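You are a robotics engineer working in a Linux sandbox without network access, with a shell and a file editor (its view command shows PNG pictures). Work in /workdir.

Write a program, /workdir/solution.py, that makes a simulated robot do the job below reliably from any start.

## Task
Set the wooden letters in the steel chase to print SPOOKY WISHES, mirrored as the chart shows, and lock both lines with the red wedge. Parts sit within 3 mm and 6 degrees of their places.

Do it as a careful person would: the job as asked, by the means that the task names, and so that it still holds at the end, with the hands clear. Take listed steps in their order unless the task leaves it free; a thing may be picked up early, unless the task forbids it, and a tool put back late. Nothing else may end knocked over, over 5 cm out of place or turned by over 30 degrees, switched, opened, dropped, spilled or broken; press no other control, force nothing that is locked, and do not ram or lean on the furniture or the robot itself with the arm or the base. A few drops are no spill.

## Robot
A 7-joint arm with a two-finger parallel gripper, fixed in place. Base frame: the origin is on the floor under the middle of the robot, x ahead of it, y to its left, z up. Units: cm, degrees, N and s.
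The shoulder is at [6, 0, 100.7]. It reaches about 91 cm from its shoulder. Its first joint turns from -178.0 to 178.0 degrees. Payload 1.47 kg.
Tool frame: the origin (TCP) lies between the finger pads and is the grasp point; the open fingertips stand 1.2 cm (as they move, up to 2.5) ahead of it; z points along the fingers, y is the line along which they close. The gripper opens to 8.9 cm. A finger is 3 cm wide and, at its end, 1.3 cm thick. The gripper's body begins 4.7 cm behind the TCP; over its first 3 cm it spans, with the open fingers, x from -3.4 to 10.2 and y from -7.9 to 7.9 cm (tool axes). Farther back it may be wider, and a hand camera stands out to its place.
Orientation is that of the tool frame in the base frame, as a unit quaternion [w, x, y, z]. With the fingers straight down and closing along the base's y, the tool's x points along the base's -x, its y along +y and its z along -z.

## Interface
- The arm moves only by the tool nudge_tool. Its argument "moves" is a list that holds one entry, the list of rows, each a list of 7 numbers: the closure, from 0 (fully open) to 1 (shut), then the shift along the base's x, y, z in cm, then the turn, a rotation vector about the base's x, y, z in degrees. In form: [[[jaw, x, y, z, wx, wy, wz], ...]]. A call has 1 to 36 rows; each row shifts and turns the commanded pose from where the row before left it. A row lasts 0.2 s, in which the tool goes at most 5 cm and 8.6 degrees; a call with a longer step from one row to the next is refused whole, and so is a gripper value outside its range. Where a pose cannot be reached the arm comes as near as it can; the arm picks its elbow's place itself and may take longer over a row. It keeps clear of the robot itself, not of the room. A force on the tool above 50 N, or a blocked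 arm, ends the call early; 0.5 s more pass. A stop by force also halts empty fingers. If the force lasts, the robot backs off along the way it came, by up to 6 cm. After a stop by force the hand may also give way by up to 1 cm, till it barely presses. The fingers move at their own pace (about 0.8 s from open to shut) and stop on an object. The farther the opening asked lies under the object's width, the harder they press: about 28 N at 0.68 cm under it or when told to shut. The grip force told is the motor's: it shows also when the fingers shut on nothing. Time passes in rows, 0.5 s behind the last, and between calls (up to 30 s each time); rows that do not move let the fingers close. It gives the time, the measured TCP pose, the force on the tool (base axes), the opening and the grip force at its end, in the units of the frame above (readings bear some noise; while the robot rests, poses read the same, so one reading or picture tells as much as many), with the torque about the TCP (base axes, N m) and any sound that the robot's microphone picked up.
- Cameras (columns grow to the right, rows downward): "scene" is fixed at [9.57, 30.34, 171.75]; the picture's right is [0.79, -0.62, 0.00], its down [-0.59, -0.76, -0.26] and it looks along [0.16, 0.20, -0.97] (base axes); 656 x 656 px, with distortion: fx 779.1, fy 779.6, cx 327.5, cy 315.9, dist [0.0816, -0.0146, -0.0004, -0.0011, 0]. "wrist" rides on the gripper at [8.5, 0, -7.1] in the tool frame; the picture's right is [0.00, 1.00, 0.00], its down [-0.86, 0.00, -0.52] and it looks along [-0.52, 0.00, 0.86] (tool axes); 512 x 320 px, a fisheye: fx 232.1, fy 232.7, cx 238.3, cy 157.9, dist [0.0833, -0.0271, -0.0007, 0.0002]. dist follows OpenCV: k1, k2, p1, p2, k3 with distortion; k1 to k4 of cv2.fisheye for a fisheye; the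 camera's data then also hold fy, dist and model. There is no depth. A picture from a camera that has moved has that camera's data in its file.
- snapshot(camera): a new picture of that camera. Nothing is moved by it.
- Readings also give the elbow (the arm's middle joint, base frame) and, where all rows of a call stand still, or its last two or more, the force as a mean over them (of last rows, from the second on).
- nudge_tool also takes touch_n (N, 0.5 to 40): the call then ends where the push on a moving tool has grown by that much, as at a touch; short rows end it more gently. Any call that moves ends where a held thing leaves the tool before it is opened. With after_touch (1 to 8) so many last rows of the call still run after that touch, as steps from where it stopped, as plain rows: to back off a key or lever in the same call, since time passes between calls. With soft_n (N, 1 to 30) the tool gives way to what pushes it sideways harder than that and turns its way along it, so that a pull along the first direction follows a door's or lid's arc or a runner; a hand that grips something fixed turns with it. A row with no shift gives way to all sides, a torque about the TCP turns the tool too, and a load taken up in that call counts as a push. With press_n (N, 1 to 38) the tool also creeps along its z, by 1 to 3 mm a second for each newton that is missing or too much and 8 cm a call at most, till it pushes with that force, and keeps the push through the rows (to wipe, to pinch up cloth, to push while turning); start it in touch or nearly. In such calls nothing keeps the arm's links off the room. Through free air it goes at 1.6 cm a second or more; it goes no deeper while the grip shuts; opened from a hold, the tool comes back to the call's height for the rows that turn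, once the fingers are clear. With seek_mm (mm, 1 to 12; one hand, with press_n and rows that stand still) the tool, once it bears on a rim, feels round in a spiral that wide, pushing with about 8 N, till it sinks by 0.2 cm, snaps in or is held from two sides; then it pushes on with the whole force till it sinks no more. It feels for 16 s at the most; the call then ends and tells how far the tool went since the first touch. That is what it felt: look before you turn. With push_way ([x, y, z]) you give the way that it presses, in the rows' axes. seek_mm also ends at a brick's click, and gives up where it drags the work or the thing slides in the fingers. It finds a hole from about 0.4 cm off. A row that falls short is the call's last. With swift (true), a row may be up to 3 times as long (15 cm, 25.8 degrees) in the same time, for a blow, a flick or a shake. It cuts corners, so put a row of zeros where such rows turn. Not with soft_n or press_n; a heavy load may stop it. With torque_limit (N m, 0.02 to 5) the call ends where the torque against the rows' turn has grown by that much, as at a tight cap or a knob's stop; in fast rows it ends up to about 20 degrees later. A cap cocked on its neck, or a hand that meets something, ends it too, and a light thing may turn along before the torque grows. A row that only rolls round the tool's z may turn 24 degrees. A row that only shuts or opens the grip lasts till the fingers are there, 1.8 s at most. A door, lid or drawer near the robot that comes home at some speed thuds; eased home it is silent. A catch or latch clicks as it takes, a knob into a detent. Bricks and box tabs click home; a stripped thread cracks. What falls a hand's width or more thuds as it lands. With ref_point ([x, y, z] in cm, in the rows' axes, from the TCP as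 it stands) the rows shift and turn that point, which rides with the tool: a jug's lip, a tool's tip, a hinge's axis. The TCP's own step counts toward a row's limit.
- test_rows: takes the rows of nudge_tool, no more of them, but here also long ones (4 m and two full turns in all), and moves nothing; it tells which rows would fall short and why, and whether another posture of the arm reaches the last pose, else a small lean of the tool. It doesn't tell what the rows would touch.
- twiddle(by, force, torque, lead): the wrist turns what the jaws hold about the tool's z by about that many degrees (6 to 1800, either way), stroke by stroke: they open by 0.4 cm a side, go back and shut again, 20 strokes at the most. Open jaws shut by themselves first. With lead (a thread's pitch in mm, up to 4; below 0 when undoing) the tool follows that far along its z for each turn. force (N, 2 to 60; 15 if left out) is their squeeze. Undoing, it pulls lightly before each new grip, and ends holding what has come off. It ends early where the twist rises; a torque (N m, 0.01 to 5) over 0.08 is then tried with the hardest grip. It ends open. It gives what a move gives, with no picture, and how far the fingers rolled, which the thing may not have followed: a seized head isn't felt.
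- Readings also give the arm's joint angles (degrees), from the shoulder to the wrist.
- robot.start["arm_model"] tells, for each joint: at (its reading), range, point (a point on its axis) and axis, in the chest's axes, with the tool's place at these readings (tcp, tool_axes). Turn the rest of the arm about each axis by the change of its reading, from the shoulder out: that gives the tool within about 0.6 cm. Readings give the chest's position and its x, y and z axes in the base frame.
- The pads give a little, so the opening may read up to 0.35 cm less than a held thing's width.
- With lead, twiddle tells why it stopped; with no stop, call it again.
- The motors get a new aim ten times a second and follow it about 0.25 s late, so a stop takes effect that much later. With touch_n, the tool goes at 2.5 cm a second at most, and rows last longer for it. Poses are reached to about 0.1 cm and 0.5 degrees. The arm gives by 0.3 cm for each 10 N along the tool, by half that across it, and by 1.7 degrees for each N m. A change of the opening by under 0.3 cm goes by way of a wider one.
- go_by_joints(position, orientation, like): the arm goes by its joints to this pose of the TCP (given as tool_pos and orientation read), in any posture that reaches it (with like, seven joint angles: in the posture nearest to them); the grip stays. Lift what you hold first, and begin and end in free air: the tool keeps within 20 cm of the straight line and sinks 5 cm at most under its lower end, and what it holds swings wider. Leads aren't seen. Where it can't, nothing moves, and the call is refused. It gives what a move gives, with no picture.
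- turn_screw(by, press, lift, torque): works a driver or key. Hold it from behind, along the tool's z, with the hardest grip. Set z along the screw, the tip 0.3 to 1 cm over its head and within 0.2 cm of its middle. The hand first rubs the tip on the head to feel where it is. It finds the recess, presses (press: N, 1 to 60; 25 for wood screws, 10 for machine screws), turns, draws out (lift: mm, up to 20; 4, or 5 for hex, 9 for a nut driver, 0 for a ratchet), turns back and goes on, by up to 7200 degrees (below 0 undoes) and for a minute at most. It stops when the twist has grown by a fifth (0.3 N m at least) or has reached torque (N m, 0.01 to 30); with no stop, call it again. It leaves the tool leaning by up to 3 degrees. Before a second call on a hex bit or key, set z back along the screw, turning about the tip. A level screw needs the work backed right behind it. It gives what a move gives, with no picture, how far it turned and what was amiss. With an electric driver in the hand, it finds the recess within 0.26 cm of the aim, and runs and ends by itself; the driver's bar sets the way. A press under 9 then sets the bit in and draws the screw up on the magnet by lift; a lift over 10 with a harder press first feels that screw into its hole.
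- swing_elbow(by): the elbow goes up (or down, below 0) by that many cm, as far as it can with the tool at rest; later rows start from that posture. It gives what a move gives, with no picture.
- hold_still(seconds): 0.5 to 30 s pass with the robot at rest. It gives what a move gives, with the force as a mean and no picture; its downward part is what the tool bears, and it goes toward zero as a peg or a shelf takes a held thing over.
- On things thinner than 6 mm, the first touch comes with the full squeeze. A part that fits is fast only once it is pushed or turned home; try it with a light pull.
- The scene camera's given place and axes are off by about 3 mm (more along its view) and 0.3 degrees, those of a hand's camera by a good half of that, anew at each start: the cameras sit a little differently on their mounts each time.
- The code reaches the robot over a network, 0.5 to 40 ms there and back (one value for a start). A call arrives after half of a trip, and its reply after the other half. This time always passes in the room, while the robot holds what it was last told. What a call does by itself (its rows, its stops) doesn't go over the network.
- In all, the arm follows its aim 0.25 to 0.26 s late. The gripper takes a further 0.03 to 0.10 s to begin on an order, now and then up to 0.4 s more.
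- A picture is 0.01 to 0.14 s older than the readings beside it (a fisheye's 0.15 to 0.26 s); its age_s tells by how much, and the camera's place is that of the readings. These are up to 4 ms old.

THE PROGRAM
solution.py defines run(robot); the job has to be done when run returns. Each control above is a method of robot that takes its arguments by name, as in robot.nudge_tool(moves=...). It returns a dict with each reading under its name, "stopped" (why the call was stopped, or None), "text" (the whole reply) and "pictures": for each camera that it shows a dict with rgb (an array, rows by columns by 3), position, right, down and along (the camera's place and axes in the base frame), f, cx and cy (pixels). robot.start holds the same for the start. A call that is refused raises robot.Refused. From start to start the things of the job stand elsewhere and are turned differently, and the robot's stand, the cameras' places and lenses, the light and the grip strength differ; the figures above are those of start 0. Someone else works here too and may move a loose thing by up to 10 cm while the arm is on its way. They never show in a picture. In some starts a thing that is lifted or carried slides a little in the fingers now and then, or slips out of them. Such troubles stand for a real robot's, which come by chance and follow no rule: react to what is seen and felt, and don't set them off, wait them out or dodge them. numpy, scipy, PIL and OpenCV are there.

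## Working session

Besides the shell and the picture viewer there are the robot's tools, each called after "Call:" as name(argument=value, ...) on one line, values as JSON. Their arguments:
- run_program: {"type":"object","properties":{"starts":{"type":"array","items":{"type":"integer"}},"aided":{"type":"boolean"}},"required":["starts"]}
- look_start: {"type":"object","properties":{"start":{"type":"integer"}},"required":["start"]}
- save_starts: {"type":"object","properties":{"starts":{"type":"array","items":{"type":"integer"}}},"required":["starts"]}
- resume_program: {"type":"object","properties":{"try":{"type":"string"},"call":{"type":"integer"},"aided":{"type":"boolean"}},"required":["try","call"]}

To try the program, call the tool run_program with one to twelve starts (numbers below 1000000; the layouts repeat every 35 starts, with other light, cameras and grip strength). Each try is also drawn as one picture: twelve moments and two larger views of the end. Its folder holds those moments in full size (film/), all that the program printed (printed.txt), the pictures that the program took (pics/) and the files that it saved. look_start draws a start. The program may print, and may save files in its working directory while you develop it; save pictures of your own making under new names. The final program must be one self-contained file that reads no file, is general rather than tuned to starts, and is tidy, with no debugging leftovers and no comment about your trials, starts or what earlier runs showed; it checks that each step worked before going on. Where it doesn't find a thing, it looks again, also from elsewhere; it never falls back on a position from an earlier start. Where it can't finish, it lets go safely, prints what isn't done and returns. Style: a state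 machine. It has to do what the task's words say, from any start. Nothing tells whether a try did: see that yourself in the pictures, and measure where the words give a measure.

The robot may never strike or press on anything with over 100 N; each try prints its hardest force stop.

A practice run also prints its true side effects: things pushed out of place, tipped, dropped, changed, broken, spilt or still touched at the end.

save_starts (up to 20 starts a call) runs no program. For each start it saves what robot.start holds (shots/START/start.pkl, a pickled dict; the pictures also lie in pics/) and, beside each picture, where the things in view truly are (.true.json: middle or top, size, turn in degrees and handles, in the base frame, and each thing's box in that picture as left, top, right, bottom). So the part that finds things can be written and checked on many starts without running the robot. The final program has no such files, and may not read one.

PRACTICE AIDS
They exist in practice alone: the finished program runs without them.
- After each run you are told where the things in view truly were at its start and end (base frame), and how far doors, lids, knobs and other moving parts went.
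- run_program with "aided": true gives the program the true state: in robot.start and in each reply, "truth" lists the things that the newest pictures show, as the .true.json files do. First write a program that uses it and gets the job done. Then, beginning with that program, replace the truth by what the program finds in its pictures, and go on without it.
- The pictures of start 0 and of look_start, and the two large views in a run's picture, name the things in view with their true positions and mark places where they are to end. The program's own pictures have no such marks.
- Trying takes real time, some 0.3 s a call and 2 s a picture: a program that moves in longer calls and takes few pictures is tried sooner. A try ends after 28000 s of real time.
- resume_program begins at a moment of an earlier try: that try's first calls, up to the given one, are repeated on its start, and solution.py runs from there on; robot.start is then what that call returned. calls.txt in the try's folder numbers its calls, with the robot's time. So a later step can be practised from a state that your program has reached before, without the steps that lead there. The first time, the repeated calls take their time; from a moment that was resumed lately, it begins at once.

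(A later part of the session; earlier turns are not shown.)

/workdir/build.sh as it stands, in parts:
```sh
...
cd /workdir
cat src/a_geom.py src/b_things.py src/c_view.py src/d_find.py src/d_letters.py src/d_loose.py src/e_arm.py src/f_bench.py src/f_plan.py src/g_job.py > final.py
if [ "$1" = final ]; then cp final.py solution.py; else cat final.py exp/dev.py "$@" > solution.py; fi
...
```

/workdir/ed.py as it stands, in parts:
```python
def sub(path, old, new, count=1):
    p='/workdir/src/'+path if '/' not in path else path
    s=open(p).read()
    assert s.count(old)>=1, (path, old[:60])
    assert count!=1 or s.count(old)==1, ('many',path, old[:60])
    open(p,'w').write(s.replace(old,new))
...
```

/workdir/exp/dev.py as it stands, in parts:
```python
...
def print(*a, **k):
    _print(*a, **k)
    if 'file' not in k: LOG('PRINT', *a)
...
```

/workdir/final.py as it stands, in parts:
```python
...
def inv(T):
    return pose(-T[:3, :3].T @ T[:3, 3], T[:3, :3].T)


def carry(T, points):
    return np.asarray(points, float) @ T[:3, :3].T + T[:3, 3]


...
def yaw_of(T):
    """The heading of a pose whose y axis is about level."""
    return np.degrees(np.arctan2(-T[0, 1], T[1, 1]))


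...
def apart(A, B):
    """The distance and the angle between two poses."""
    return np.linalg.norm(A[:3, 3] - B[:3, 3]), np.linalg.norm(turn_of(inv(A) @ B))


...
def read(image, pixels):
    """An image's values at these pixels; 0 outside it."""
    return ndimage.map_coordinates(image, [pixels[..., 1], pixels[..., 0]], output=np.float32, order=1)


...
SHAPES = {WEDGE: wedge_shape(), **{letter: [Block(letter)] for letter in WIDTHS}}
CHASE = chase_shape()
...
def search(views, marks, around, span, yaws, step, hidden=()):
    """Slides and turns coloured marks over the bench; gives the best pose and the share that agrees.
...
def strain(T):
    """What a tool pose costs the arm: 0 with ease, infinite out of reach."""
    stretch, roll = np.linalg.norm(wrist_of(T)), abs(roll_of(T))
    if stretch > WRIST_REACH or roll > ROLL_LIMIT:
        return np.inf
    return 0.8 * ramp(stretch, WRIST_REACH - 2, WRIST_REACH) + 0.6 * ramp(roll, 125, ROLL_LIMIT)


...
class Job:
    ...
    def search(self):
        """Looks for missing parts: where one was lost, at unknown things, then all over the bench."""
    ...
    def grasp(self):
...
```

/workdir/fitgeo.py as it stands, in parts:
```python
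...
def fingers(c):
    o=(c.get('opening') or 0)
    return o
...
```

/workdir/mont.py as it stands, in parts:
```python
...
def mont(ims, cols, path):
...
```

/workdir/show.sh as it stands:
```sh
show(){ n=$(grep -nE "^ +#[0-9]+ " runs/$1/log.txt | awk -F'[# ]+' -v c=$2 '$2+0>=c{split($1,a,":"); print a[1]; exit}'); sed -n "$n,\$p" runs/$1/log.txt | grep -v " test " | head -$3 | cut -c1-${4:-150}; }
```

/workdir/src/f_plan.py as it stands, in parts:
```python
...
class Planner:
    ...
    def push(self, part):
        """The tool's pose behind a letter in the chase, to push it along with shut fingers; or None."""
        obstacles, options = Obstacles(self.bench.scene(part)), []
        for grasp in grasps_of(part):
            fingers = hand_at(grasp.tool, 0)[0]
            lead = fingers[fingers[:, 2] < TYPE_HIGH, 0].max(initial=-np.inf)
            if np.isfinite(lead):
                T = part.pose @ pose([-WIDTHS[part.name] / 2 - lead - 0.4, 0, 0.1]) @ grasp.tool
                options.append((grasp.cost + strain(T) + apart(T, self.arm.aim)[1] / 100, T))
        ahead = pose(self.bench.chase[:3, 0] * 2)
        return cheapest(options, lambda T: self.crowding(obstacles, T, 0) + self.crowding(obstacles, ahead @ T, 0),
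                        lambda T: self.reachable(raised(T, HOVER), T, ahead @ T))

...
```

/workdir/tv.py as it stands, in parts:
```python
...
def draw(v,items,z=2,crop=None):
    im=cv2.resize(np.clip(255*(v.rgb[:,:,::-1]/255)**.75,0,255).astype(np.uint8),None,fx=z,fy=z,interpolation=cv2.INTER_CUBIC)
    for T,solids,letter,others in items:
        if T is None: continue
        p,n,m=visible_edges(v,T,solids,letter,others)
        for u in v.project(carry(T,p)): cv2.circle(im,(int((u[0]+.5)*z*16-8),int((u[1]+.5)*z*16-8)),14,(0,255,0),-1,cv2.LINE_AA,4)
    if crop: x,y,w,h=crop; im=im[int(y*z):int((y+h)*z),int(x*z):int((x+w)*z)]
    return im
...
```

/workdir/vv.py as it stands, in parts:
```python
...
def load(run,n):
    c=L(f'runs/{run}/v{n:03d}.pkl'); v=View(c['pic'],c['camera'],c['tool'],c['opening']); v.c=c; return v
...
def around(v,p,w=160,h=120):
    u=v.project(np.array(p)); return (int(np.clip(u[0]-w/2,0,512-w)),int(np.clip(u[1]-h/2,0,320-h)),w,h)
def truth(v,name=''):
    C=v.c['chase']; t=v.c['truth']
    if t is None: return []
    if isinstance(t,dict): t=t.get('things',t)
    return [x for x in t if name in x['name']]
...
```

Call:
run_program(starts=[118,140,147,158,159,163,164,166,167,168,169,170], aided=true)

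```text
start 118: the program ran to its end; ended at 657 s after 418 calls; force stops 0; side effects: none; picture: runs/025_start118/film.png
truly, at the start (base frame, cm): letter s block middle [30.4, 35.8, 76.2], turned 18.0 degrees; letter p block middle [39.2, 45.5, 76.2], turned -35.0 degrees; letter o block middle [48.3, 37.2, 76.2], turned -44.0 degrees; letter o block middle [40.1, 30.0, 76.2], turned -24.0 degrees; letter k block middle [26.3, 38.7, 76.2], turned 154.0 degrees; letter y block middle [32.4, 30.0, 76.2], turned -103.0 degrees; letter w block middle [44.8, 46.7, 76.2], turned -138.0 degrees; letter i block middle [35.9, 47.1, 76.2], turned 134.0 degrees; letter s block middle [37.3, 34.9, 76.2], turned -96.0 degrees; letter h block middle [32.2, 43.0, 76.2], turned -39.0 degrees; letter e block middle [43.8, 15.0, 76.2], turned -131.0 degrees; letter s block middle [47.4, 28.6, 76.2], turned 82.0 degrees; locking wedge middle [53.5, 32.3, 77.0], turned -48.0 degrees
truly, at the end (base frame, cm): letter s block middle [18.9, 46.2, 76.7], turned -45.0 degrees; letter p block middle [24.0, 47.7, 76.7], turned -45.0 degrees; letter o block middle [21.1, 50.6, 76.7], turned -45.0 degrees; letter o block middle [22.6, 49.1, 76.7], turned -45.0 degrees; letter k block middle [19.5, 52.1, 76.7], turned -45.0 degrees; letter y block middle [18.0, 53.6, 76.7], turned -45.0 degrees; letter w block middle [21.5, 43.5, 76.7], turned -45.0 degrees; letter i block middle [19.9, 45.0, 76.7], turned -45.0 degrees; letter s block middle [14.6, 50.4, 76.7], turned -45.0 degrees; letter h block middle [17.4, 47.6, 76.7], turned 135.0 degrees; letter e block middle [15.9, 49.1, 76.7], turned -45.0 degrees; letter s block middle [25.2, 46.3, 76.7],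 turned -45.0 degrees; locking wedge middle [15.1, 53.4, 77.5], turned -45.0 degrees; type chart middle [26.8, 61.7, 83.1], turned -39.0 degrees; pen pot middle [52.0, 49.9, 79.9], turned 135.0 degrees; mounted word stamp middle [42.2, 75.3, 76.1], turned 177.0 degrees
truly, parts that move: desk lamp switch slides from 0 (shut) to 2 (open) mm: -0 at the start, -0 to -0 on the way, -0 at the end
approach: S is not where it was seen
SPOOKY WISHES is set and locked.
time 657 calls 418 views 66

start 140: the program ran to its end; ended at 692 s after 422 calls; force stops 0; side effects: none; picture: runs/025_start140/film.png
truly, at the start (base frame, cm): letter s block middle [32.0, 42.9, 76.2], turned 135.0 degrees; letter p block middle [39.2, 52.6, 76.2], turned 106.0 degrees; letter o block middle [37.9, 64.2, 76.2], turned -40.0 degrees; letter o block middle [37.2, 40.9, 76.2], turned -156.0 degrees; letter k block middle [36.4, 56.6, 76.2], turned 55.0 degrees; letter y block middle [21.0, 52.9, 76.2], turned 39.0 degrees; letter w block middle [53.0, 49.0, 76.2], turned 176.0 degrees; letter i block middle [35.3, 68.5, 76.2], turned 122.0 degrees; letter s block middle [22.5, 58.1, 76.2], turned 51.0 degrees; letter h block middle [28.0, 56.5, 76.2], turned 158.0 degrees; letter e block middle [32.7, 61.2, 76.2], turned 66.0 degrees; letter s block middle [30.0, 49.5, 76.2], turned 74.0 degrees; locking wedge middle [44.2, 48.1, 77.0], turned 93.0 degrees
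truly, at the end (base frame, cm): letter s block middle [21.7, 64.0, 76.7], turned -45.0 degrees; letter p block middle [20.4, 65.3, 76.7], turned -45.0 degrees; letter o block middle [19.0, 66.8, 76.7], turned -45.0 degrees; letter o block middle [17.5, 68.3, 76.7], turned 135.0 degrees; letter k block middle [16.0, 69.8, 76.7], turned -45.0 degrees; letter y block middle [14.5, 71.4, 76.7], turned -45.0 degrees; letter w block middle [18.0, 61.2, 76.7], turned -45.0 degrees; letter i block middle [16.4, 62.7, 76.7], turned -45.0 degrees; letter s block middle [15.3, 63.8, 76.7], turned -45.0 degrees; letter h block middle [13.9, 65.3, 76.7], turned 135.0 degrees; letter e block middle [12.4, 66.8, 76.7], turned -45.0 degrees; letter s block middle [11.1, 68.1, 76.7], turned -45.0 degrees; locking wedge middle [11.5, 71.1, 77.5], turned 135.0 degrees; type chart middle [20.8, 79.5, 83.1], turned -34.0 degrees; pen pot middle [48.4, 67.5, 79.9], turned 135.0 degrees; swing lid middle [49.1, 88.0, 88.7], turned to 0.0 degrees (shut 0.0, open 80.0)
truly, parts that move: desk lamp switch slides from 0 (shut) to 2 (open) mm: -0 at the start, -0 to -0 on the way, -0 at the end; swing lid turns from 0 (shut) to 80 (open) degrees: 0 at the start, 0 to 0 on the way, 0 at the end
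SPOOKY WISHES is set and locked.
time 692 calls 422 views 63

start 147: the program ran to its end; ended at 595 s after 362 calls; force stops 0; side effects: none; picture: runs/025_start147/film.png
truly, at the start (base frame, cm): letter s block middle [15.6, 51.8, 76.2], turned -43.0 degrees; letter p block middle [41.1, 45.8, 76.2], turned 25.0 degrees; letter o block middle [49.3, 37.8, 76.2], turned -151.0 degrees; letter o block middle [39.1, 55.7, 76.2], turned -13.0 degrees; letter k block middle [25.2, 44.1, 76.2], turned -113.0 degrees; letter y block middle [28.4, 56.3, 76.2], turned 105.0 degrees; letter w block middle [50.5, 44.6, 76.2], turned -7.0 degrees; letter i block middle [45.9, 48.9, 76.2], turned 39.0 degrees; letter s block middle [35.4, 29.3, 76.2], turned 61.0 degrees; letter h block middle [29.9, 69.5, 76.2], turned 61.0 degrees; letter e block middle [27.6, 49.2, 76.2], turned 115.0 degrees; letter s block middle [32.7, 52.2, 76.2], turned 178.0 degrees; locking wedge middle [32.9, 41.5, 77.0], turned -179.0 degrees; pen pot middle [44.9, 64.0, 79.9], turned 135.0 degrees
truly, at the end (base frame, cm): letter s block middle [11.8, 60.3, 76.7], turned -45.0 degrees; letter p block middle [16.9, 61.8, 76.7], turned -45.0 degrees; letter o block middle [14.0, 64.7, 76.7], turned -45.0 degrees; letter o block middle [15.4, 63.2, 76.7], turned 135.0 degrees; letter k block middle [12.4, 66.3, 76.7], turned -45.0 degrees; letter y block middle [10.9, 67.8, 76.7], turned -45.0 degrees; letter w block middle [14.4, 57.6, 76.7], turned -45.0 degrees; letter i block middle [12.9, 59.2, 76.7], turned 135.0 degrees; letter s block middle [18.2, 60.5, 76.7], turned -45.0 degrees; letter h block middle [10.3, 61.8, 76.7], turned 135.0 degrees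; letter e block middle [8.8, 63.3, 76.7], turned -45.0 degrees; letter s block middle [7.5, 64.5, 76.7], turned -45.0 degrees; locking wedge middle [7.9, 67.4, 77.5], turned 135.0 degrees; type chart middle [11.5, 79.8, 83.1], turned -30.0 degrees; pen pot middle [44.9, 64.0, 79.9], turned 135.0 degrees; swing lid middle [45.5, 84.5, 88.7], turned to 0.0 degrees (shut 0.0, open 80.0)
truly, parts that move: desk lamp switch slides from 0 (shut) to 2 (open) mm: -0 at the start, -0 to -0 on the way, -0 at the end; swing lid turns from 0 (shut) to 80 (open) degrees: 0 at the start, 0 to 0 on the way, 0 at the end
SPOOKY WISHES is set and locked.
time 595 calls 362 views 57

start 158: the program ran to its end; ended at 574 s after 351 calls; force stops 0; side effects: none; picture: runs/025_start158/film.png
truly, at the start (base frame, cm): letter s block middle [29.2, 55.6, 76.2], turned -55.0 degrees; letter p block middle [27.1, 41.4, 76.2], turned -34.0 degrees; letter o block middle [36.3, 48.4, 76.2], turned -68.0 degrees; letter o block middle [15.0, 55.6, 76.2], turned 9.0 degrees; letter k block middle [39.2, 34.0, 76.2], turned -45.0 degrees; letter y block middle [25.2, 45.8, 76.2], turned -38.0 degrees; letter w block middle [41.1, 42.2, 76.2], turned 99.0 degrees; letter i block middle [30.7, 44.3, 76.2], turned 82.0 degrees; letter s block middle [13.0, 49.0, 76.2], turned 168.0 degrees; letter h block middle [28.3, 61.8, 76.2], turned -127.0 degrees; letter e block middle [22.8, 38.5, 76.2], turned 68.0 degrees; letter s block middle [23.7, 57.8, 76.2], turned -75.0 degrees; locking wedge middle [26.7, 50.8, 77.0], turned -127.0 degrees; desk lamp middle [56.9, 63.2, 97.8], turned 135.0 degrees
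truly, at the end (base frame, cm): letter s block middle [11.1, 60.5, 76.7], turned -45.0 degrees; letter p block middle [9.8, 61.8, 76.7], turned -45.0 degrees; letter o block middle [6.9, 64.7, 76.7], turned 135.0 degrees; letter o block middle [8.4, 63.2, 76.7], turned 135.0 degrees; letter k block middle [5.4, 66.3, 76.7], turned -45.0 degrees; letter y block middle [3.9, 67.8, 76.7], turned -45.0 degrees; letter w block middle [7.4, 57.6, 76.7], turned -45.0 degrees; letter i block middle [5.8, 59.2, 76.7], turned 135.0 degrees; letter s block middle [4.7, 60.3, 76.7], turned -45.0 degrees; letter h block middle [3.2, 61.7, 76.7], turned -45.0 degrees; letter e block middle [1.7, 63.3, 76.7], turned -45.0 degrees; letter s block middle [0.4, 64.6, 76.7], turned -45.0 degrees; locking wedge middle [0.8, 67.5, 77.5], turned -45.0 degrees; type chart middle [15.3, 74.0, 83.1], turned -23.0 degrees; pen pot middle [37.8, 64.0, 79.9], turned 135.0 degrees; swing lid middle [38.5, 84.5, 88.7], turned to 0.0 degrees (shut 0.0, open 80.0)
truly, parts that move: desk lamp switch slides from 0 (shut) to 2 (open) mm: -0 at the start, -0 to -0 on the way, -0 at the end; swing lid turns from 0 (shut) to 80 (open) degrees: 0 at the start, 0 to 0 on the way, 0 at the end
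SPOOKY WISHES is set and locked.
time 574 calls 351 views 56

start 159: the program ran to its end; ended at 716 s after 464 calls; force stops 0; side effects: none; picture: runs/025_start159/film.png
truly, at the start (base frame, cm): letter s block middle [42.6, 59.0, 76.2], turned -49.0 degrees; letter p block middle [26.2, 49.4, 76.2], turned 103.0 degrees; letter o block middle [40.4, 33.9, 76.2], turned 78.0 degrees; letter o block middle [41.1, 51.0, 76.2], turned -74.0 degrees; letter k block middle [51.8, 44.8, 76.2], turned 68.0 degrees; letter y block middle [46.2, 55.1, 76.2], turned -19.0 degrees; letter w block middle [33.4, 44.4, 76.2], turned -130.0 degrees; letter i block middle [32.3, 50.3, 76.2], turned -31.0 degrees; letter s block middle [43.1, 45.5, 76.2], turned 143.0 degrees; letter h block middle [34.1, 65.2, 76.2], turned 64.0 degrees; letter e block middle [26.1, 58.0, 76.2], turned -143.0 degrees; letter s block middle [31.3, 60.2, 76.2], turned -123.0 degrees; locking wedge middle [44.9, 39.9, 77.4], turned -45.0 degrees
truly, at the end (base frame, cm): letter s block middle [11.0, 68.1, 76.7], turned -45.0 degrees; letter p block middle [20.4, 65.4, 76.7], turned -45.0 degrees; letter o block middle [17.5, 68.3, 76.7], turned -45.0 degrees; letter o block middle [19.0, 66.8, 76.7], turned -45.0 degrees; letter k block middle [16.0, 69.9, 76.7], turned -45.0 degrees; letter y block middle [14.4, 71.3, 76.7], turned -45.0 degrees; letter w block middle [18.0, 61.1, 76.7], turned -45.0 degrees; letter i block middle [16.4, 62.7, 76.7], turned -45.0 degrees; letter s block middle [21.7, 64.0, 76.7], turned -45.0 degrees; letter h block middle [13.8, 65.3, 76.7], turned 134.0 degrees; letter e block middle [12.4, 66.8, 76.7], turned -46.0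 degrees; letter s block middle [15.3, 63.8, 76.7], turned -45.0 degrees; locking wedge middle [11.4, 71.0, 77.5], turned -45.0 degrees; type chart middle [20.6, 77.8, 83.1], turned -42.0 degrees; pen pot middle [48.4, 67.5, 79.9], turned 135.0 degrees; swing lid middle [49.1, 88.0, 88.7], turned to 0.0 degrees (shut 0.0, open 80.0)
truly, parts that move: desk lamp switch slides from 0 (shut) to 2 (open) mm: -0 at the start, -0 to -0 on the way, -0 at the end; swing lid turns from 0 (shut) to 80 (open) degrees: 0 at the start, 0 to 0 on the way, 0 at the end
check: not seen in place: S
SPOOKY WISHES is set and locked.
time 716 calls 464 views 70

start 163: the program ran to its end; ended at 738 s after 474 calls; force stops 0; side effects: none; picture: runs/025_start163/film.png
truly, at the start (base frame, cm): letter s block middle [29.3, 48.0, 76.2], turned -47.0 degrees; letter p block middle [31.0, 55.0, 76.2], turned 170.0 degrees; letter o block middle [50.9, 47.9, 76.2], turned 99.0 degrees; letter o block middle [38.0, 61.4, 76.2], turned -67.0 degrees; letter k block middle [27.4, 68.7, 76.2], turned -22.0 degrees; letter y block middle [42.6, 55.8, 76.2], turned -147.0 degrees; letter w block middle [18.2, 54.7, 76.2], turned 138.0 degrees; letter i block middle [36.5, 67.6, 76.2], turned -145.0 degrees; letter s block middle [31.4, 71.8, 76.2], turned -107.0 degrees; letter h block middle [36.2, 46.8, 76.2], turned -93.0 degrees; letter e block middle [29.0, 60.8, 76.2], turned 39.0 degrees; letter s block middle [32.4, 41.8, 76.2], turned -57.0 degrees; locking wedge middle [44.9, 39.9, 77.4], turned -45.0 degrees
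truly, at the end (base frame, cm): letter s block middle [11.0, 68.2, 76.7], turned -45.0 degrees; letter p block middle [20.4, 65.4, 76.7], turned -45.0 degrees; letter o block middle [17.5, 68.3, 76.7], turned 135.0 degrees; letter o block middle [19.0, 66.8, 76.7], turned -45.0 degrees; letter k block middle [16.0, 69.8, 76.7], turned -45.0 degrees; letter y block middle [14.4, 71.4, 76.7], turned -45.0 degrees; letter w block middle [18.0, 61.2, 76.7], turned -45.0 degrees; letter i block middle [16.4, 62.7, 76.7], turned -45.0 degrees; letter s block middle [15.3, 63.8, 76.7], turned -45.0 degrees; letter h block middle [13.8, 65.3, 76.7], turned -45.0 degrees; letter e block middle [12.3, 66.8, 76.7], turned -45.0 degrees; letter s block middle [21.8, 64.1, 76.7], turned -45.0 degrees; locking wedge middle [11.4, 71.1, 77.5], turned 135.0 degrees; type chart middle [17.9, 83.0, 83.1], turned -32.0 degrees; pen pot middle [48.4, 67.5, 79.9], turned 135.0 degrees; swing lid middle [49.1, 88.0, 88.7], turned to 0.0 degrees (shut 0.0, open 80.0)
truly, parts that move: desk lamp switch slides from 0 (shut) to 2 (open) mm: -0 at the start, -0 to -0 on the way, -0 at the end; swing lid turns from 0 (shut) to 80 (open) degrees: 0 at the start, 0 to 0 on the way, 0 at the end
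grasp: the arm was stopped on its way
bring: the arm was stopped on its way
grasp: the arm was stopped on its way
SPOOKY WISHES is set and locked.
time 738 calls 474 views 78

start 164: the program ran to its end; ended at 779 s after 474 calls; force stops 0; side effects: none; picture: runs/025_start164/film.png
truly, at the start (base frame, cm): letter s block middle [51.3, 53.2, 76.2], turned -113.0 degrees; letter p block middle [47.8, 46.6, 76.2], turned -11.0 degrees; letter o block middle [59.3, 42.9, 76.2], turned 173.0 degrees; letter o block middle [57.5, 53.6, 76.2], turned 32.0 degrees; letter k block middle [60.6, 29.9, 76.2], turned -42.0 degrees; letter y block middle [48.2, 35.6, 76.2], turned 24.0 degrees; letter w block middle [42.8, 41.0, 76.2], turned 41.0 degrees; letter i block middle [48.9, 60.2, 76.2], turned -25.0 degrees; letter s block middle [40.5, 47.2, 76.2], turned 128.0 degrees; letter h block middle [34.1, 46.4, 76.2], turned 153.0 degrees; letter e block middle [37.8, 53.0, 76.2], turned -160.0 degrees; letter s block middle [56.5, 46.8, 76.2], turned -78.0 degrees; locking wedge middle [66.8, 38.5, 77.0], turned -39.0 degrees
truly, at the end (base frame, cm): letter s block middle [25.1, 61.0, 76.7], turned -46.0 degrees; letter p block middle [34.6, 58.3, 76.7], turned -45.0 degrees; letter o block middle [31.7, 61.2, 76.7], turned -45.0 degrees; letter o block middle [33.1, 59.7, 76.7], turned 135.0 degrees; letter k block middle [30.1, 62.7, 76.7], turned -45.0 degrees; letter y block middle [28.6, 64.3, 76.7], turned -45.0 degrees; letter w block middle [32.1, 54.1, 76.7], turned -45.0 degrees; letter i block middle [30.5, 55.6, 76.7], turned -45.0 degrees; letter s block middle [29.4, 56.7, 76.7], turned -45.0 degrees; letter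 h block middle [28.0, 58.2, 76.7], turned 135.0 degrees; letter e block middle [26.4, 59.7, 76.7], turned -45.0 degrees; letter s block middle [35.9, 56.9, 76.7], turned -45.0 degrees; locking wedge middle [25.6, 64.0, 77.5], turned -46.0 degrees; type chart middle [36.0, 73.3, 83.1], turned -26.0 degrees; pen pot middle [62.6, 60.5, 79.9], turned 135.0 degrees; mounted word stamp middle [52.9, 85.9, 76.1], turned 177.0 degrees
truly, parts that move: desk lamp switch slides from 0 (shut) to 2 (open) mm: -0 at the start, -0 to -0 on the way, -0 at the end
check: not seen in place: E
SPOOKY WISHES is set and locked.
time 779 calls 474 views 74

start 166: the program ran to its end; ended at 513 s after 338 calls; force stops 0; side effects: none; picture: runs/025_start166/film.png
truly, at the start (base frame, cm): letter s block middle [40.0, 37.6, 76.2], turned 77.0 degrees; letter p block middle [60.3, 34.2, 76.2], turned 80.0 degrees; letter o block middle [54.3, 39.9, 76.2], turned -159.0 degrees; letter o block middle [44.7, 32.0, 76.2], turned -101.0 degrees; letter k block middle [36.1, 47.8, 76.2], turned -21.0 degrees; letter y block middle [37.1, 42.2, 76.2], turned 111.0 degrees; letter w block middle [48.2, 38.8, 76.2], turned -51.0 degrees; letter i block middle [53.7, 48.3, 76.2], turned -82.0 degrees; letter s block middle [40.0, 52.8, 76.2], turned -100.0 degrees; letter h block middle [44.4, 45.0, 76.2], turned 49.0 degrees; letter e block middle [48.4, 24.4, 76.2], turned -104.0 degrees; letter s block middle [46.6, 54.1, 76.2], turned 47.0 degrees; locking wedge middle [55.8, 22.6, 77.0], turned -38.0 degrees; type chart middle [34.4, 70.7, 83.1], turned -41.0 degrees
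truly, at the end (base frame, cm): letter s block middle [32.4, 53.5, 76.7], turned -45.0 degrees; letter p block middle [31.1, 54.8, 76.7], turned -45.0 degrees; letter o block middle [28.1, 57.7, 76.7], turned -45.0 degrees; letter o block middle [29.6, 56.2, 76.7], turned -45.0 degrees; letter k block middle [26.6, 59.2, 76.7], turned -45.0 degrees; letter y block middle [25.0, 60.8, 76.7], turned -45.0 degrees; letter w block middle [28.6, 50.6, 76.7], turned -45.0 degrees; letter i block middle [27.0, 52.1, 76.7], turned -45.0 degrees; letter s block middle [25.9, 53.2, 76.7], turned -45.0 degrees; letter h block middle [24.4, 54.7, 76.7], turned 135.0 degrees; letter e block middle [22.9, 56.2, 76.7], turned -45.0 degrees; letter s block middle [21.6, 57.5, 76.7], turned -45.0 degrees; locking wedge middle [22.0, 60.5, 77.5], turned 135.0 degrees; type chart middle [34.4, 70.7, 83.1], turned -41.0 degrees; pen pot middle [59.0, 56.9, 79.9], turned 135.0 degrees; swing lid middle [59.7, 77.4, 88.7], turned to 0.0 degrees (shut 0.0, open 80.0)
truly, parts that move: desk lamp switch slides from 0 (shut) to 2 (open) mm: -0 at the start, -0 to -0 on the way, -0 at the end; swing lid turns from 0 (shut) to 80 (open) degrees: 0 at the start, 0 to 0 on the way, 0 at the end
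SPOOKY WISHES is set and locked.
time 513 calls 338 views 54

start 167: the program ran to its end; ended at 577 s after 362 calls; force stops 0; side effects: none; picture: runs/025_start167/film.png
truly, at the start (base frame, cm): letter s block middle [31.4, 37.6, 76.2], turned -74.0 degrees; letter p block middle [29.6, 46.0, 76.2], turned 174.0 degrees; letter o block middle [40.1, 47.3, 76.2], turned 11.0 degrees; letter o block middle [39.9, 25.0, 76.2], turned 82.0 degrees; letter k block middle [36.7, 35.3, 76.2], turned -137.0 degrees; letter y block middle [24.7, 50.3, 76.2], turned 118.0 degrees; letter w block middle [36.6, 43.5, 76.2], turned 167.0 degrees; letter i block middle [44.6, 50.6, 76.2], turned -6.0 degrees; letter s block middle [40.3, 57.0, 76.2], turned 112.0 degrees; letter h block middle [30.7, 52.1, 76.2], turned -37.0 degrees; letter e block middle [54.6, 42.1, 76.2], turned -133.0 degrees; letter s block middle [48.3, 31.3, 76.2], turned 140.0 degrees; locking wedge middle [48.2, 39.8, 77.0], turned 81.0 degrees; type chart middle [25.8, 68.7, 83.1], turned -44.0 degrees
truly, at the end (base frame, cm): letter s block middle [15.3, 56.7, 76.7], turned -45.0 degrees; letter p block middle [20.4, 58.3, 76.7], turned -45.0 degrees; letter o block middle [19.0, 59.7, 76.7], turned 135.0 degrees; letter o block middle [17.5, 61.2, 76.7], turned 135.0 degrees; letter k block middle [16.0, 62.8, 76.7], turned -45.0 degrees; letter y block middle [14.5, 64.3, 76.7], turned -45.0 degrees; letter w block middle [18.0, 54.1, 76.7], turned -45.0 degrees; letter i block middle [16.4, 55.7, 76.7], turned 135.0 degrees; letter s block middle [11.0, 61.0, 76.7], turned -45.0 degrees; letter h block middle [13.8, 58.2, 76.7], turned 135.0 degrees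; letter e block middle [12.3, 59.7, 76.7], turned -45.0 degrees; letter s block middle [21.7, 56.9, 76.7], turned -45.0 degrees; locking wedge middle [11.4, 63.9, 77.5], turned 135.0 degrees; type chart middle [25.8, 68.7, 83.1], turned -44.0 degrees; pen pot middle [48.4, 60.5, 79.9], turned 135.0 degrees; eraser middle [53.0, 68.6, 75.6], turned 155.0 degrees
truly, parts that move: desk lamp switch slides from 0 (shut) to 2 (open) mm: -0 at the start, -0 to -0 on the way, -0 at the end
SPOOKY WISHES is set and locked.
time 577 calls 362 views 55

start 168: the program ran to its end; ended at 626 s after 399 calls; force stops 0; side effects: none; picture: runs/025_start168/film.png
truly, at the start (base frame, cm): letter s block middle [38.9, 47.0, 76.2], turned 109.0 degrees; letter p block middle [34.5, 48.9, 76.2], turned 56.0 degrees; letter o block middle [40.2, 63.9, 76.2], turned 146.0 degrees; letter o block middle [29.5, 54.7, 76.2], turned -131.0 degrees; letter k block middle [38.6, 37.0, 76.2], turned 130.0 degrees; letter y block middle [56.6, 45.0, 76.2], turned 23.0 degrees; letter w block middle [36.5, 54.9, 76.2], turned 38.0 degrees; letter i block middle [44.5, 51.2, 76.2], turned 65.0 degrees; letter s block middle [28.2, 48.7, 76.2], turned 131.0 degrees; letter h block middle [46.3, 58.6, 76.2], turned -79.0 degrees; letter e block middle [30.9, 45.4, 76.2], turned 25.0 degrees; letter s block middle [45.7, 28.6, 76.2], turned -81.0 degrees; locking wedge middle [51.3, 50.0, 77.0], turned -128.0 degrees; desk lamp middle [71.0, 63.2, 97.8], turned 135.0 degrees; pen pot middle [52.0, 64.0, 79.9], turned 135.0 degrees; desk lamp switch middle [62.6, 61.4, 77.2], slid to -0.0 (shut 0.0, open 0.2)
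truly, at the end (base frame, cm): letter s block middle [25.3, 60.5, 76.7], turned -45.0 degrees; letter p block middle [24.0, 61.8, 76.7], turned -45.0 degrees; letter o block middle [21.0, 64.7, 76.7], turned 135.0 degrees; letter o block middle [22.5, 63.2, 76.7], turned -45.0 degrees; letter k block middle [19.5, 66.3, 76.7], turned -45.0 degrees; letter y block middle [18.0, 67.8, 76.7], turned -45.0 degrees; letter w block middle [21.5, 57.6, 76.7], turned -45.0 degrees; letter i block middle [20.0, 59.2, 76.7], turned -45.0 degrees; letter s block middle [18.8, 60.3, 76.7], turned -45.0 degrees; letter h block middle [17.3, 61.7, 76.7], turned -45.0 degrees; letter e block middle [15.8, 63.2, 76.7], turned -45.0 degrees; letter s block middle [14.6, 64.5, 76.7], turned -45.0 degrees; locking wedge middle [15.1, 67.5, 77.5], turned -45.0 degrees; type chart middle [26.3, 75.5, 83.1], turned -43.0 degrees; pen pot middle [52.0, 64.0, 79.9], turned 135.0 degrees; swing lid middle [52.6, 84.5, 88.7], turned to 0.0 degrees (shut 0.0, open 80.0)
truly, parts that move: desk lamp switch slides from 0 (shut) to 2 (open) mm: -0 at the start, -0 to -0 on the way, -0 at the end; swing lid turns from 0 (shut) to 80 (open) degrees: 0 at the start, 0 to 0 on the way, 0 at the end
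SPOOKY WISHES is set and locked.
time 626 calls 399 views 59

start 169: the program ran to its end; ended at 572 s after 371 calls; force stops 0; side effects: none; picture: runs/025_start169/film.png
truly, at the start (base frame, cm): letter s block middle [25.6, 33.1, 76.2], turned 76.0 degrees; letter p block middle [29.1, 44.1, 76.2], turned 8.0 degrees; letter o block middle [37.7, 44.0, 76.2], turned 61.0 degrees; letter o block middle [39.1, 48.9, 76.2], turned -127.0 degrees; letter k block middle [31.1, 51.2, 76.2], turned -21.0 degrees; letter y block middle [33.8, 56.3, 76.2], turned 112.0 degrees; letter w block middle [44.1, 38.9, 76.2], turned 143.0 degrees; letter i block middle [25.4, 39.9, 76.2], turned 142.0 degrees; letter s block middle [14.3, 47.0, 76.2], turned -69.0 degrees; letter h block middle [23.8, 48.1, 76.2], turned -84.0 degrees; letter e block middle [27.3, 55.8, 76.2], turned 1.0 degrees; letter s block middle [36.2, 37.0, 76.2], turned -68.0 degrees; locking wedge middle [33.2, 28.2, 77.0], turned 41.0 degrees; type chart middle [16.6, 70.5, 83.1], turned -40.0 degrees; pen pot middle [41.4, 60.5, 79.9], turned 135.0 degrees
truly, at the end (base frame, cm): letter s block middle [14.6, 56.9, 76.7], turned -45.0 degrees; letter p block middle [13.4, 58.3, 76.7], turned -45.0 degrees; letter o block middle [10.5, 61.2, 76.7], turned 135.0 degrees; letter o block middle [11.9, 59.7, 76.7], turned -45.0 degrees; letter k block middle [8.9, 62.8, 76.7], turned -45.0 degrees; letter y block middle [7.4, 64.3, 76.7], turned -45.0 degrees; letter w block middle [10.9, 54.1, 76.7], turned -45.0 degrees; letter i block middle [9.3, 55.6, 76.7], turned 135.0 degrees; letter s block middle [8.2, 56.7, 76.7], turned -45.0 degrees; letter h block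 middle [6.8, 58.2, 76.7], turned -45.0 degrees; letter e block middle [5.2, 59.7, 76.7], turned -45.0 degrees; letter s block middle [4.0, 61.0, 76.7], turned -45.0 degrees; locking wedge middle [4.3, 63.9, 77.5], turned 135.0 degrees; type chart middle [16.6, 70.5, 83.1], turned -40.0 degrees; pen pot middle [41.4, 60.5, 79.9], turned 135.0 degrees; swing lid middle [42.0, 81.0, 88.7], turned to 0.0 degrees (shut 0.0, open 80.0)
truly, parts that move: desk lamp switch slides from 0 (shut) to 2 (open) mm: -0 at the start, -0 to -0 on the way, -0 at the end; swing lid turns from 0 (shut) to 80 (open) degrees: 0 at the start, 0 to 0 on the way, 0 at the end
SPOOKY WISHES is set and locked.
time 572 calls 371 views 57

start 170: the program ran to its end; ended at 584 s after 343 calls; force stops 0; side effects: none; picture: runs/025_start170/film.png
truly, at the start (base frame, cm): letter s block middle [30.8, 38.0, 76.2], turned -84.0 degrees; letter p block middle [18.9, 48.4, 76.2], turned 149.0 degrees; letter o block middle [50.3, 42.9, 76.2], turned 117.0 degrees; letter o block middle [46.7, 28.8, 76.2], turned 43.0 degrees; letter k block middle [39.2, 36.3, 76.2], turned 34.0 degrees; letter y block middle [42.7, 55.6, 76.2], turned 81.0 degrees; letter w block middle [24.6, 44.9, 76.2], turned 165.0 degrees; letter i block middle [35.2, 31.5, 76.2], turned -108.0 degrees; letter s block middle [40.7, 27.8, 76.2], turned -170.0 degrees; letter h block middle [36.4, 53.7, 76.2], turned -59.0 degrees; letter e block middle [28.9, 51.7, 76.2], turned 106.0 degrees; letter s block middle [56.1, 39.5, 76.2], turned 36.0 degrees; locking wedge middle [33.8, 43.4, 77.0], turned -100.0 degrees
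truly, at the end (base frame, cm): letter s block middle [21.8, 57.0, 76.7], turned -45.0 degrees; letter p block middle [20.4, 58.3, 76.7], turned -45.0 degrees; letter o block middle [19.0, 59.7, 76.7], turned 135.0 degrees; letter o block middle [17.5, 61.2, 76.7], turned 135.0 degrees; letter k block middle [16.0, 62.8, 76.7], turned -45.0 degrees; letter y block middle [14.4, 64.3, 76.7], turned -45.0 degrees; letter w block middle [18.0, 54.1, 76.7], turned -45.0 degrees; letter i block middle [16.4, 55.6, 76.7], turned -45.0 degrees; letter s block middle [15.3, 56.8, 76.7], turned -45.0 degrees; letter h block middle [13.8, 58.2, 76.7], turned 134.0 degrees; letter e block middle [12.3, 59.7, 76.7], turned -46.0 degrees; letter s block middle [11.0, 61.0, 76.7], turned -45.0 degrees; locking wedge middle [11.5, 64.0, 77.5], turned -45.0 degrees; type chart middle [23.7, 71.0, 83.1], turned -50.0 degrees; pen pot middle [48.4, 60.5, 79.9], turned 135.0 degrees; swing lid middle [49.1, 81.0, 88.7], turned to 0.0 degrees (shut 0.0, open 80.0)
truly, parts that move: desk lamp switch slides from 0 (shut) to 2 (open) mm: -0 at the start, -0 to -0 on the way, -0 at the end; swing lid turns from 0 (shut) to 80 (open) degrees: 0 at the start, 0 to 0 on the way, 0 at the end
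SPOOKY WISHES is set and locked.
time 584 calls 343 views 55
```

```bash
cd /workdir && rm -rf runs/*/pics; for s in 118 140 159 164 163; do ./lg.sh 025_start$s; done; for s in 159 164; do grep -B22 -A3 "^PRINT check" runs/025_start$s/log.txt | grep -v " test \|^  loose" | cut -c1-150 | sed 's/J \[[^]]*\]//'; done
```

```text
025_start118: [wedge] sea[wedge 0.85 err 0.1 t0/0] stu #47 S [0.00S f0.000][0.00S f0.000] <<#57 approach: S is not where it was seen>> rec stu #63 S [0.95S f0.011]x0 i(0.76) clo(-0.04) #94 P [0.94P]x10>mat set P|0* #134 O [0.93O]|0 i(0.68) clo(-0.00) #173 O [0.89O]x20 i(2.38) clo(-0.07) K|0 Y|0 W|20 I|0* stu S|0 H|0 #341 E [0.82E]|0 i(0.03) stu S|0 #394 wedge x10 i(-0.09) <<#418 DONE>> <<#418 time 657 calls 418 views 66>>
025_start140: [wedge] sea[wedge 0.88 err 0.1 t0/0] stu S|0 #65 P [0.96P]|0 i(0.34) clo(0.01) #96 O [0.88O]x20 i*(2.02) clo(-0.02) O|0* K|10 Y|10* #197 W [0.90W]|20 i(0.64) clo(0.09) #228 I [0.95I]x60>mat set unw #254 I [0.91I]|0 i(0.66) clo(0.08) stu #290 S [0.95S f0.015]x0 i*(1.85) clo(-0.07) H|0 E|0* stu #371 S [0.94S f0.003]|0 i(-0.03) #398 wedge |10 i(-0.09) <<#422 DONE>> <<#422 time 692 calls 422 views 63>>
025_start159: [wedge] sea[wedge 0.86 err 0.1 t0/0] stu #42 S [0.89S f0.008]|0 i che <<#79 check: not seen in place: S>> rec sea[S 0.63 err 0.1 t19/21] #110 S x10>mat set stu S|0 P|0 O|0 O|0 K|0 #233 Y [0.91Y]x20>mat set Y|10 W|0 #292 I [0.94I]|0 i(0.44) clo(0.16) stu S|0 H|30 E|0 stu #394 S [0.88S f0.007]x20>mat set S|0 #440 wedge |10 i(-0.05) <<#464 DONE>> <<#464 time 716 calls 464 views 70>>
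025_start164: [wedge] sea[wedge 0.81 err 0.1 t0/0] stu S|0 P|0 #88 O [0.83O]|20 i(0.02) O|0 clo(0.03) K|30 Y|0 W|0 #199 I [0.95I]x20 i*(2.16) clo(-0.07) stu #239 S [0.91S f0.005]|0 i(0.62) clo(-0.07) #270 H [0.92H]|0 i(0.53) clo(-0.07) #301 E [0.88E]x0 i(1.31) clo che <<#357 check: not seen in place: E>> rec sea[E 0.60 err 0.2 t31/32] #380 E x30>mat set E|0 stu S|10 #449 wedge x10 i*(-0.08) <<#474 DONE>> <<#474 time 779 calls 474 views 74>>
025_start163: [wedge] sea[wedge 0.85 err 0.1 t0/0] stu S|0 #66 P [0.96P]|0 i i put set P|0 O|30 O|20* #156 K [0.91K]x20 i*(2.31) clo(-0.06) Y|20 W|0 I|20 stu S|30 H|0 E|0 stu S|0 #352 wedge |10 {#363 530s n5  [39.62  1.66  8.61]  row 5: SLIP; the com} <<#363 grasp: stopped>> rec sea[wedge 0.83 err 0.1 t0/0] #384 wedge |10 {#397 591s n30  [14.06  0.52  9.8 ]  row 17: SLIP; the c} <<#397 bring: stopped>> rec sea[wedge 0.86 err 0.0 t0/0] #418 wedge |10 {#429 655s n5  [22.89  0.93  8.23]  row 5: SLIP; the com} <<#429 grasp: stopped>> rec sea[wedge 0.87 err 0.1 t0/0] #450 wedge |10 i(-0.05) <<#474 DONE>> <<#474 time 738 calls 474 views 78>>
BRING S
    #55 102s n30  [5.54 2.05 6.89] yaw -0.1 tilt 180 F [0. 1. 0.] op 2.8   
INSERT S
    #56 view 13 
    #57 104s n2  [5.65 2.07 7.01] yaw 0.1 tilt 180 F [ 1.  0. -0.] op 2.8   
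    #58 106s n14 3 [5.71 2.2  5.32] yaw 0.1 tilt 180 F [ 0.  1. -0.] op 2.8  stopped in row 11: the force on the tool changed by as
    #59 125s n1  [5.73 2.57 4.29] yaw 0.4 tilt 179 F [-7. -8.  8.] op 2.8   
SLIDE S
    #60 127s n8 4 [6.62 2.41 4.33] yaw 0.6 tilt 179 F [-9. -9.  8.] op 2.8   
RELEASE S
    #61 129s n1  [6.63 2.38 4.32] yaw 0.3 tilt 179 F [ 0. -0.  0.] op 3.19   
    #62 130s n7  [7.53 3.21 6.81] yaw -0.6 tilt 180 F [-0. -0.  0.] op 3.19   
CHECK S
    #63 view 14 
    #66 133s n9  [12.08  2.42 12.78] yaw -0.1 tilt 158 F [-1.  0. -0.] op 3.19   
    #67 view 15 
    #70 136s n7  [ 9.24  2.53 13.91] yaw 0.3 tilt 172 F [ 1. -1.  0.] op 3.19   
    #71 view 16 
    #74 143s n30  [10.66  4.65 13.01] yaw -149.7 tilt 155 F [-0. -0. -0.] op 3.19   
    #75 view 17 
    #78 147s n13  [10.68 -0.15 13.11] yaw 149.9 tilt 155 F [ 0. -1.  1.] op 3.19   
    #79 view 18 
PRINT check: not seen in place: S
RECOVER S
CHOOSE 
SEARCH 
  slack 1.31
CHOOSE E
  plan E [-3.87 -2.35  0.5 ] yaw 0.0 tilt 0 | G [0.   1.   3.65] yaw -90.0 tilt 0.0 op 3.3 | goal [-4.03 -2.44  0.5 ] yaw 0.1 tilt 0 True cpu 0.0
CLOSE_GAP E
    #331 553s n1  [-2.69 -4.32 13.73] yaw -59.9 tilt 172 F [-0. -0. -1.] op 0.0   
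    #334 556s n11  [-6.38 -2.34  7.14] yaw -90.0 tilt 180 F [-0. -0.  0.] op 0.0   
    #335 558s n9 4 [-6.48 -2.3   4.23] yaw -89.8 tilt 180 F [ 0. -0. -1.] op 0.0   
    #336 562s n16 5 [-4.31 -2.44  4.38] yaw -89.8 tilt 180 F [-2. -0. -0.] op 0.0   
    #337 564s n6  [-6.58 -2.54  4.24] yaw -89.8 tilt 180 F [0. 1. 0.] op 0.0   
    #338 566s n7  [-6.42 -2.5   7.25] yaw -90.0 tilt 180 F [-0.  0. -0.] op 0.0   
    #339 567s n1  [-6.42 -2.51  7.28] yaw -90.0 tilt 180 F [0. 0. 1.] op 5.05   
CHECK E
    #340 view 53 
    #343 570s n9  [-1.74 -7.45 12.95] yaw -90.3 tilt 158 F [-0. -0.  1.] op 4.93   
    #344 view 54 
    #347 573s n7  [-2.44 -4.83 13.84] yaw -90.0 tilt 172 F [ 0.  1. -0.] op 4.93   
    #348 view 55 
    #351 581s n28  [-5.03 -6.33 13.21] yaw 60.0 tilt 155 F [ 1. -0.  0.] op 4.93   
    #352 view 56 
    #355 591s n36  [ 1.46 -4.78 13.32] yaw 149.8 tilt 155 F [-0. -0. -0.] op 4.93   
    #356 591s n1  [ 1.45 -4.76 13.33] yaw 150.0 tilt 155 F [0. 0. 0.] op 4.93   
    #357 view 57 
PRINT check: not seen in place: E
RECOVER E
CHOOSE 
SEARCH 
```

```bash
cd /workdir && python - <<'E'
import glob,re
rows=[]
for f in sorted(glob.glob('runs/02[345]*/log.txt')):
    t=open(f).read()
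    for m in re.finditer(r'slack (\S+)\nCHOOSE[^\n]*\n(?:  plan[^\n]*\n)?CLOSE_GAP (\S*)\n(.*?)CHECK(.*?)(slack \S+|PRINT check)',t,re.S):
        p=re.search(r'n\d+ 5 \[([^\]]*)\] yaw (\S+) tilt (\S+)',m.group(3))
        rows.append((m.group(2),float(m.group(1)),p and (round(float(p.group(1).split()[2]),1),round(float(p.group(2))),int(p.group(3))),m.group(5)[6:]))
print(len(rows))
for r in sorted(rows,key=lambda r:(r[0],r[1])): print(r[0],r[1],r[2],r[3],end=' ; ')
E
```

```text
55
E 0.42 (4.5, 0, 180) -0.06 ; E 0.6 (4.3, -180, 180) -0.08 ; E 0.61 (4.1, 0, 180) 0.04 ; E 0.63 (4.0, 0, 170) 0.03 ; E 1.31 (4.4, -90, 180) check ; E 2.22 (4.3, -90, 180) -0.08 ; E 2.32 (4.4, 90, 180) 0.04 ; H 0.41 (3.8, 0, 180) 0.09 ; H 0.53 (3.8, 0, 180) -0.07 ; H 2.3 (4.4, -90, 180) -0.07 ; H 2.32 (4.3, -90, 179) -0.07 ; I 0.44 (4.1, 0, 170) 0.16 ; I 0.66 (3.7, 0, 180) 0.08 ; I 1.14 (4.0, 0, 179) 0.03 ; I 2.0 (4.4, -90, 179) 0.04 ; I 2.16 (4.3, -90, 180) -0.07 ; K 0.75 (4.4, 0, 180) 0.04 ; K 2.14 (4.4, 90, 180) -0.03 ; K 2.18 (4.6, -90, 170) 0.02 ; K 2.31 (4.5, -90, 160) -0.06 ; K 2.34 (4.7, -90, 160) -0.09 ; K 2.39 (4.4, -90, 170) 0.05 ; O 0.27 (3.8, 0, 180) 0.03 ; O 0.59 (3.9, 0, 179) -0.04 ; O 0.68 (3.8, 0, 180) -0.00 ; O 0.9 (3.7, 0, 179) -0.03 ; O 1.43 (4.1, -90, 160) -0.03 ; O 1.97 (4.4, 90, 180) -0.03 ; O 2.02 (4.2, -90, 170) -0.02 ; O 2.1 (4.3, -90, 180) -0.07 ; O 2.33 (4.2, -90, 160) -0.06 ; O 2.38 (4.4, -90, 180) -0.07 ; O 2.4 (4.3, -90, 160) 0.14 ; O 2.49 (4.3, -90, 180) -0.06 ; O 2.5 (3.9, -90, 170) 0.01 ; P 0.34 (3.7, 180, 179) 0.01 ; P 0.52 (3.9, -179, 179) 0.10 ; P 2.07 (4.2, 90, 180) 0.07 ; S 0.57 (3.8, 0, 180) 0.05 ; S 0.62 (3.8, 0, 180) -0.07 ; S 0.76 (4.5, -90, 180) -0.04 ; S 0.77 (4.0, -180, 179) 0.02 ; S 0.78 (3.9, -180, 180) 0.03 ; S 0.82 (4.5, -90, 180) -0.02 ; S 0.89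 (3.6, 0, 180) 0.15 ; S 1.0 (4.1, 0, 170) 0.08 ; S 1.34 (3.8, -180, 180) 0.04 ; S 1.35 (3.8, 0, 180) 0.07 ; S 1.85 (4.4, -90, 180) -0.07 ; S 1.98 (4.4, -90, 180) -0.06 ; W 0.29 (3.8, 0, 179) 0.04 ; W 0.55 (3.9, -180, 180) -0.01 ; W 0.64 (3.7, 0, 180) 0.09 ; Y 0.51 (4.4, -180, 180) -0.03 ; Y 0.61 (4.6, 180, 160) -0.04 ; 
```

```bash
cd /workdir && python - <<'E'
from ed import *
sub('src/f_plan.py','''                options.append((grasp.cost + strain(T) + apart(T, self.arm.aim)[1] / 100, T))
''','''                tipping = 2.5 * fingers[:, 2].min()
                options.append((grasp.cost + tipping + strain(T) + apart(T, self.arm.aim)[1] / 100, T))
''')
E
. ./show.sh; show 025_start159 40 22 160 | sed 's/J \[[^]]*\]//'; python - <<'E'
from vv import *
ims=[]
for n in (12,13,14,15):
    v=load('025_start159',n); C=v.c['chase']; (nm,Tp,_),G,goal,line=v.c['plan']
    T=v.tool@inv(G) if n==13 else Tp
    ims.append(draw(v,[(T,SHAPES['S'],'S',[]),(C,CHASE,None,[])],3,around(v,T[:3,3]+Z,200,140)))
    for x in truth(v,'letter s'):
        if np.linalg.norm(x['centre']-T[:3,3])<4: print(n,carry(inv(C),x['centre']),x['yaw']-yaw_of(C),x['tilt'],'model',carry(inv(C)@T,Z*1.15))
mont(ims,2,'m.png')
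E
```

```text
    #41 78s n20  [38.74  1.04  6.76] yaw -29.8 tilt 158 F [ 1. -1. -1.] op 8.88   
    #42 view 11 
APPROACH S
    #44 81s n1  [38.79  1.19  6.93] yaw -29.8 tilt 158 F [1. 2. 2.] op 4.23   
    #46 87s n28  [34.43  3.78  6.57] yaw -173.1 tilt 180 F [ 0. -0. -0.] op 4.21   
    #47 view 12 [-0.02 -0.15  0.13]
      read_block 0.89 S [34.49  4.09 -0.  ] yaw -172.8 tilt 0 flip 0.008
  plan S [34.49  4.09 -0.  ] yaw -172.8 tilt 0 | G [-0.    0.    3.63] yaw -0.0 tilt 0.0 op 4.2 | goal [5.74 2.35 0.5 ] yaw 0.0 tilt 0 True cpu 2.1
GRASP S
    #50 91s n4  [34.38  3.83  6.63] yaw -173.0 tilt 180 F [-0.  1. -0.] op 4.21   
    #51 93s n9 5 [34.32  3.91  3.5 ] yaw -173.0 tilt 180 F [-0. -1. -1.] op 4.21   
    #52 94s n1  [34.41  3.91  3.65] yaw -172.8 tilt 180 F [0. 0. 1.] op 2.8   
    #53 96s n5  [34.4   3.98  6.58] yaw -172.8 tilt 180 F [ 0.  0. -1.] op 2.8   
BRING S
    #55 102s n30  [5.54 2.05 6.89] yaw -0.1 tilt 180 F [0. 1. 0.] op 2.8   
INSERT S
    #56 view 13 
    #57 104s n2  [5.65 2.07 7.01] yaw 0.1 tilt 180 F [ 1.  0. -0.] op 2.8   
    #58 106s n14 3 [5.71 2.2  5.32] yaw 0.1 tilt 180 F [ 0.  1. -0.] op 2.8  stopped in row 11: the force on the tool changed by as much as w
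    #59 125s n1  [5.73 2.57 4.29] yaw 0.4 tilt 179 F [-7. -8.  8.] op 2.8   
SLIDE S
    #60 127s n8 4 [6.62 2.41 4.33] yaw 0.6 tilt 179 F [-9. -9.  8.] op 2.8   
12 [34.36  4.1   1.2 ] 187.6731502890008 0 model [34.36  4.04  1.15]
13 [5.64 2.14 4.5 ] -0.32684971099919125 0 model [5.5  2.03 4.39]
14 [6.62 2.61 2.2 ] -3.042374874880302 21 model [6.56 2.35 1.65]
15 [6.23 2.47 2.2 ] -3.019444112870403 21 model [6.56 2.35 1.65]
```

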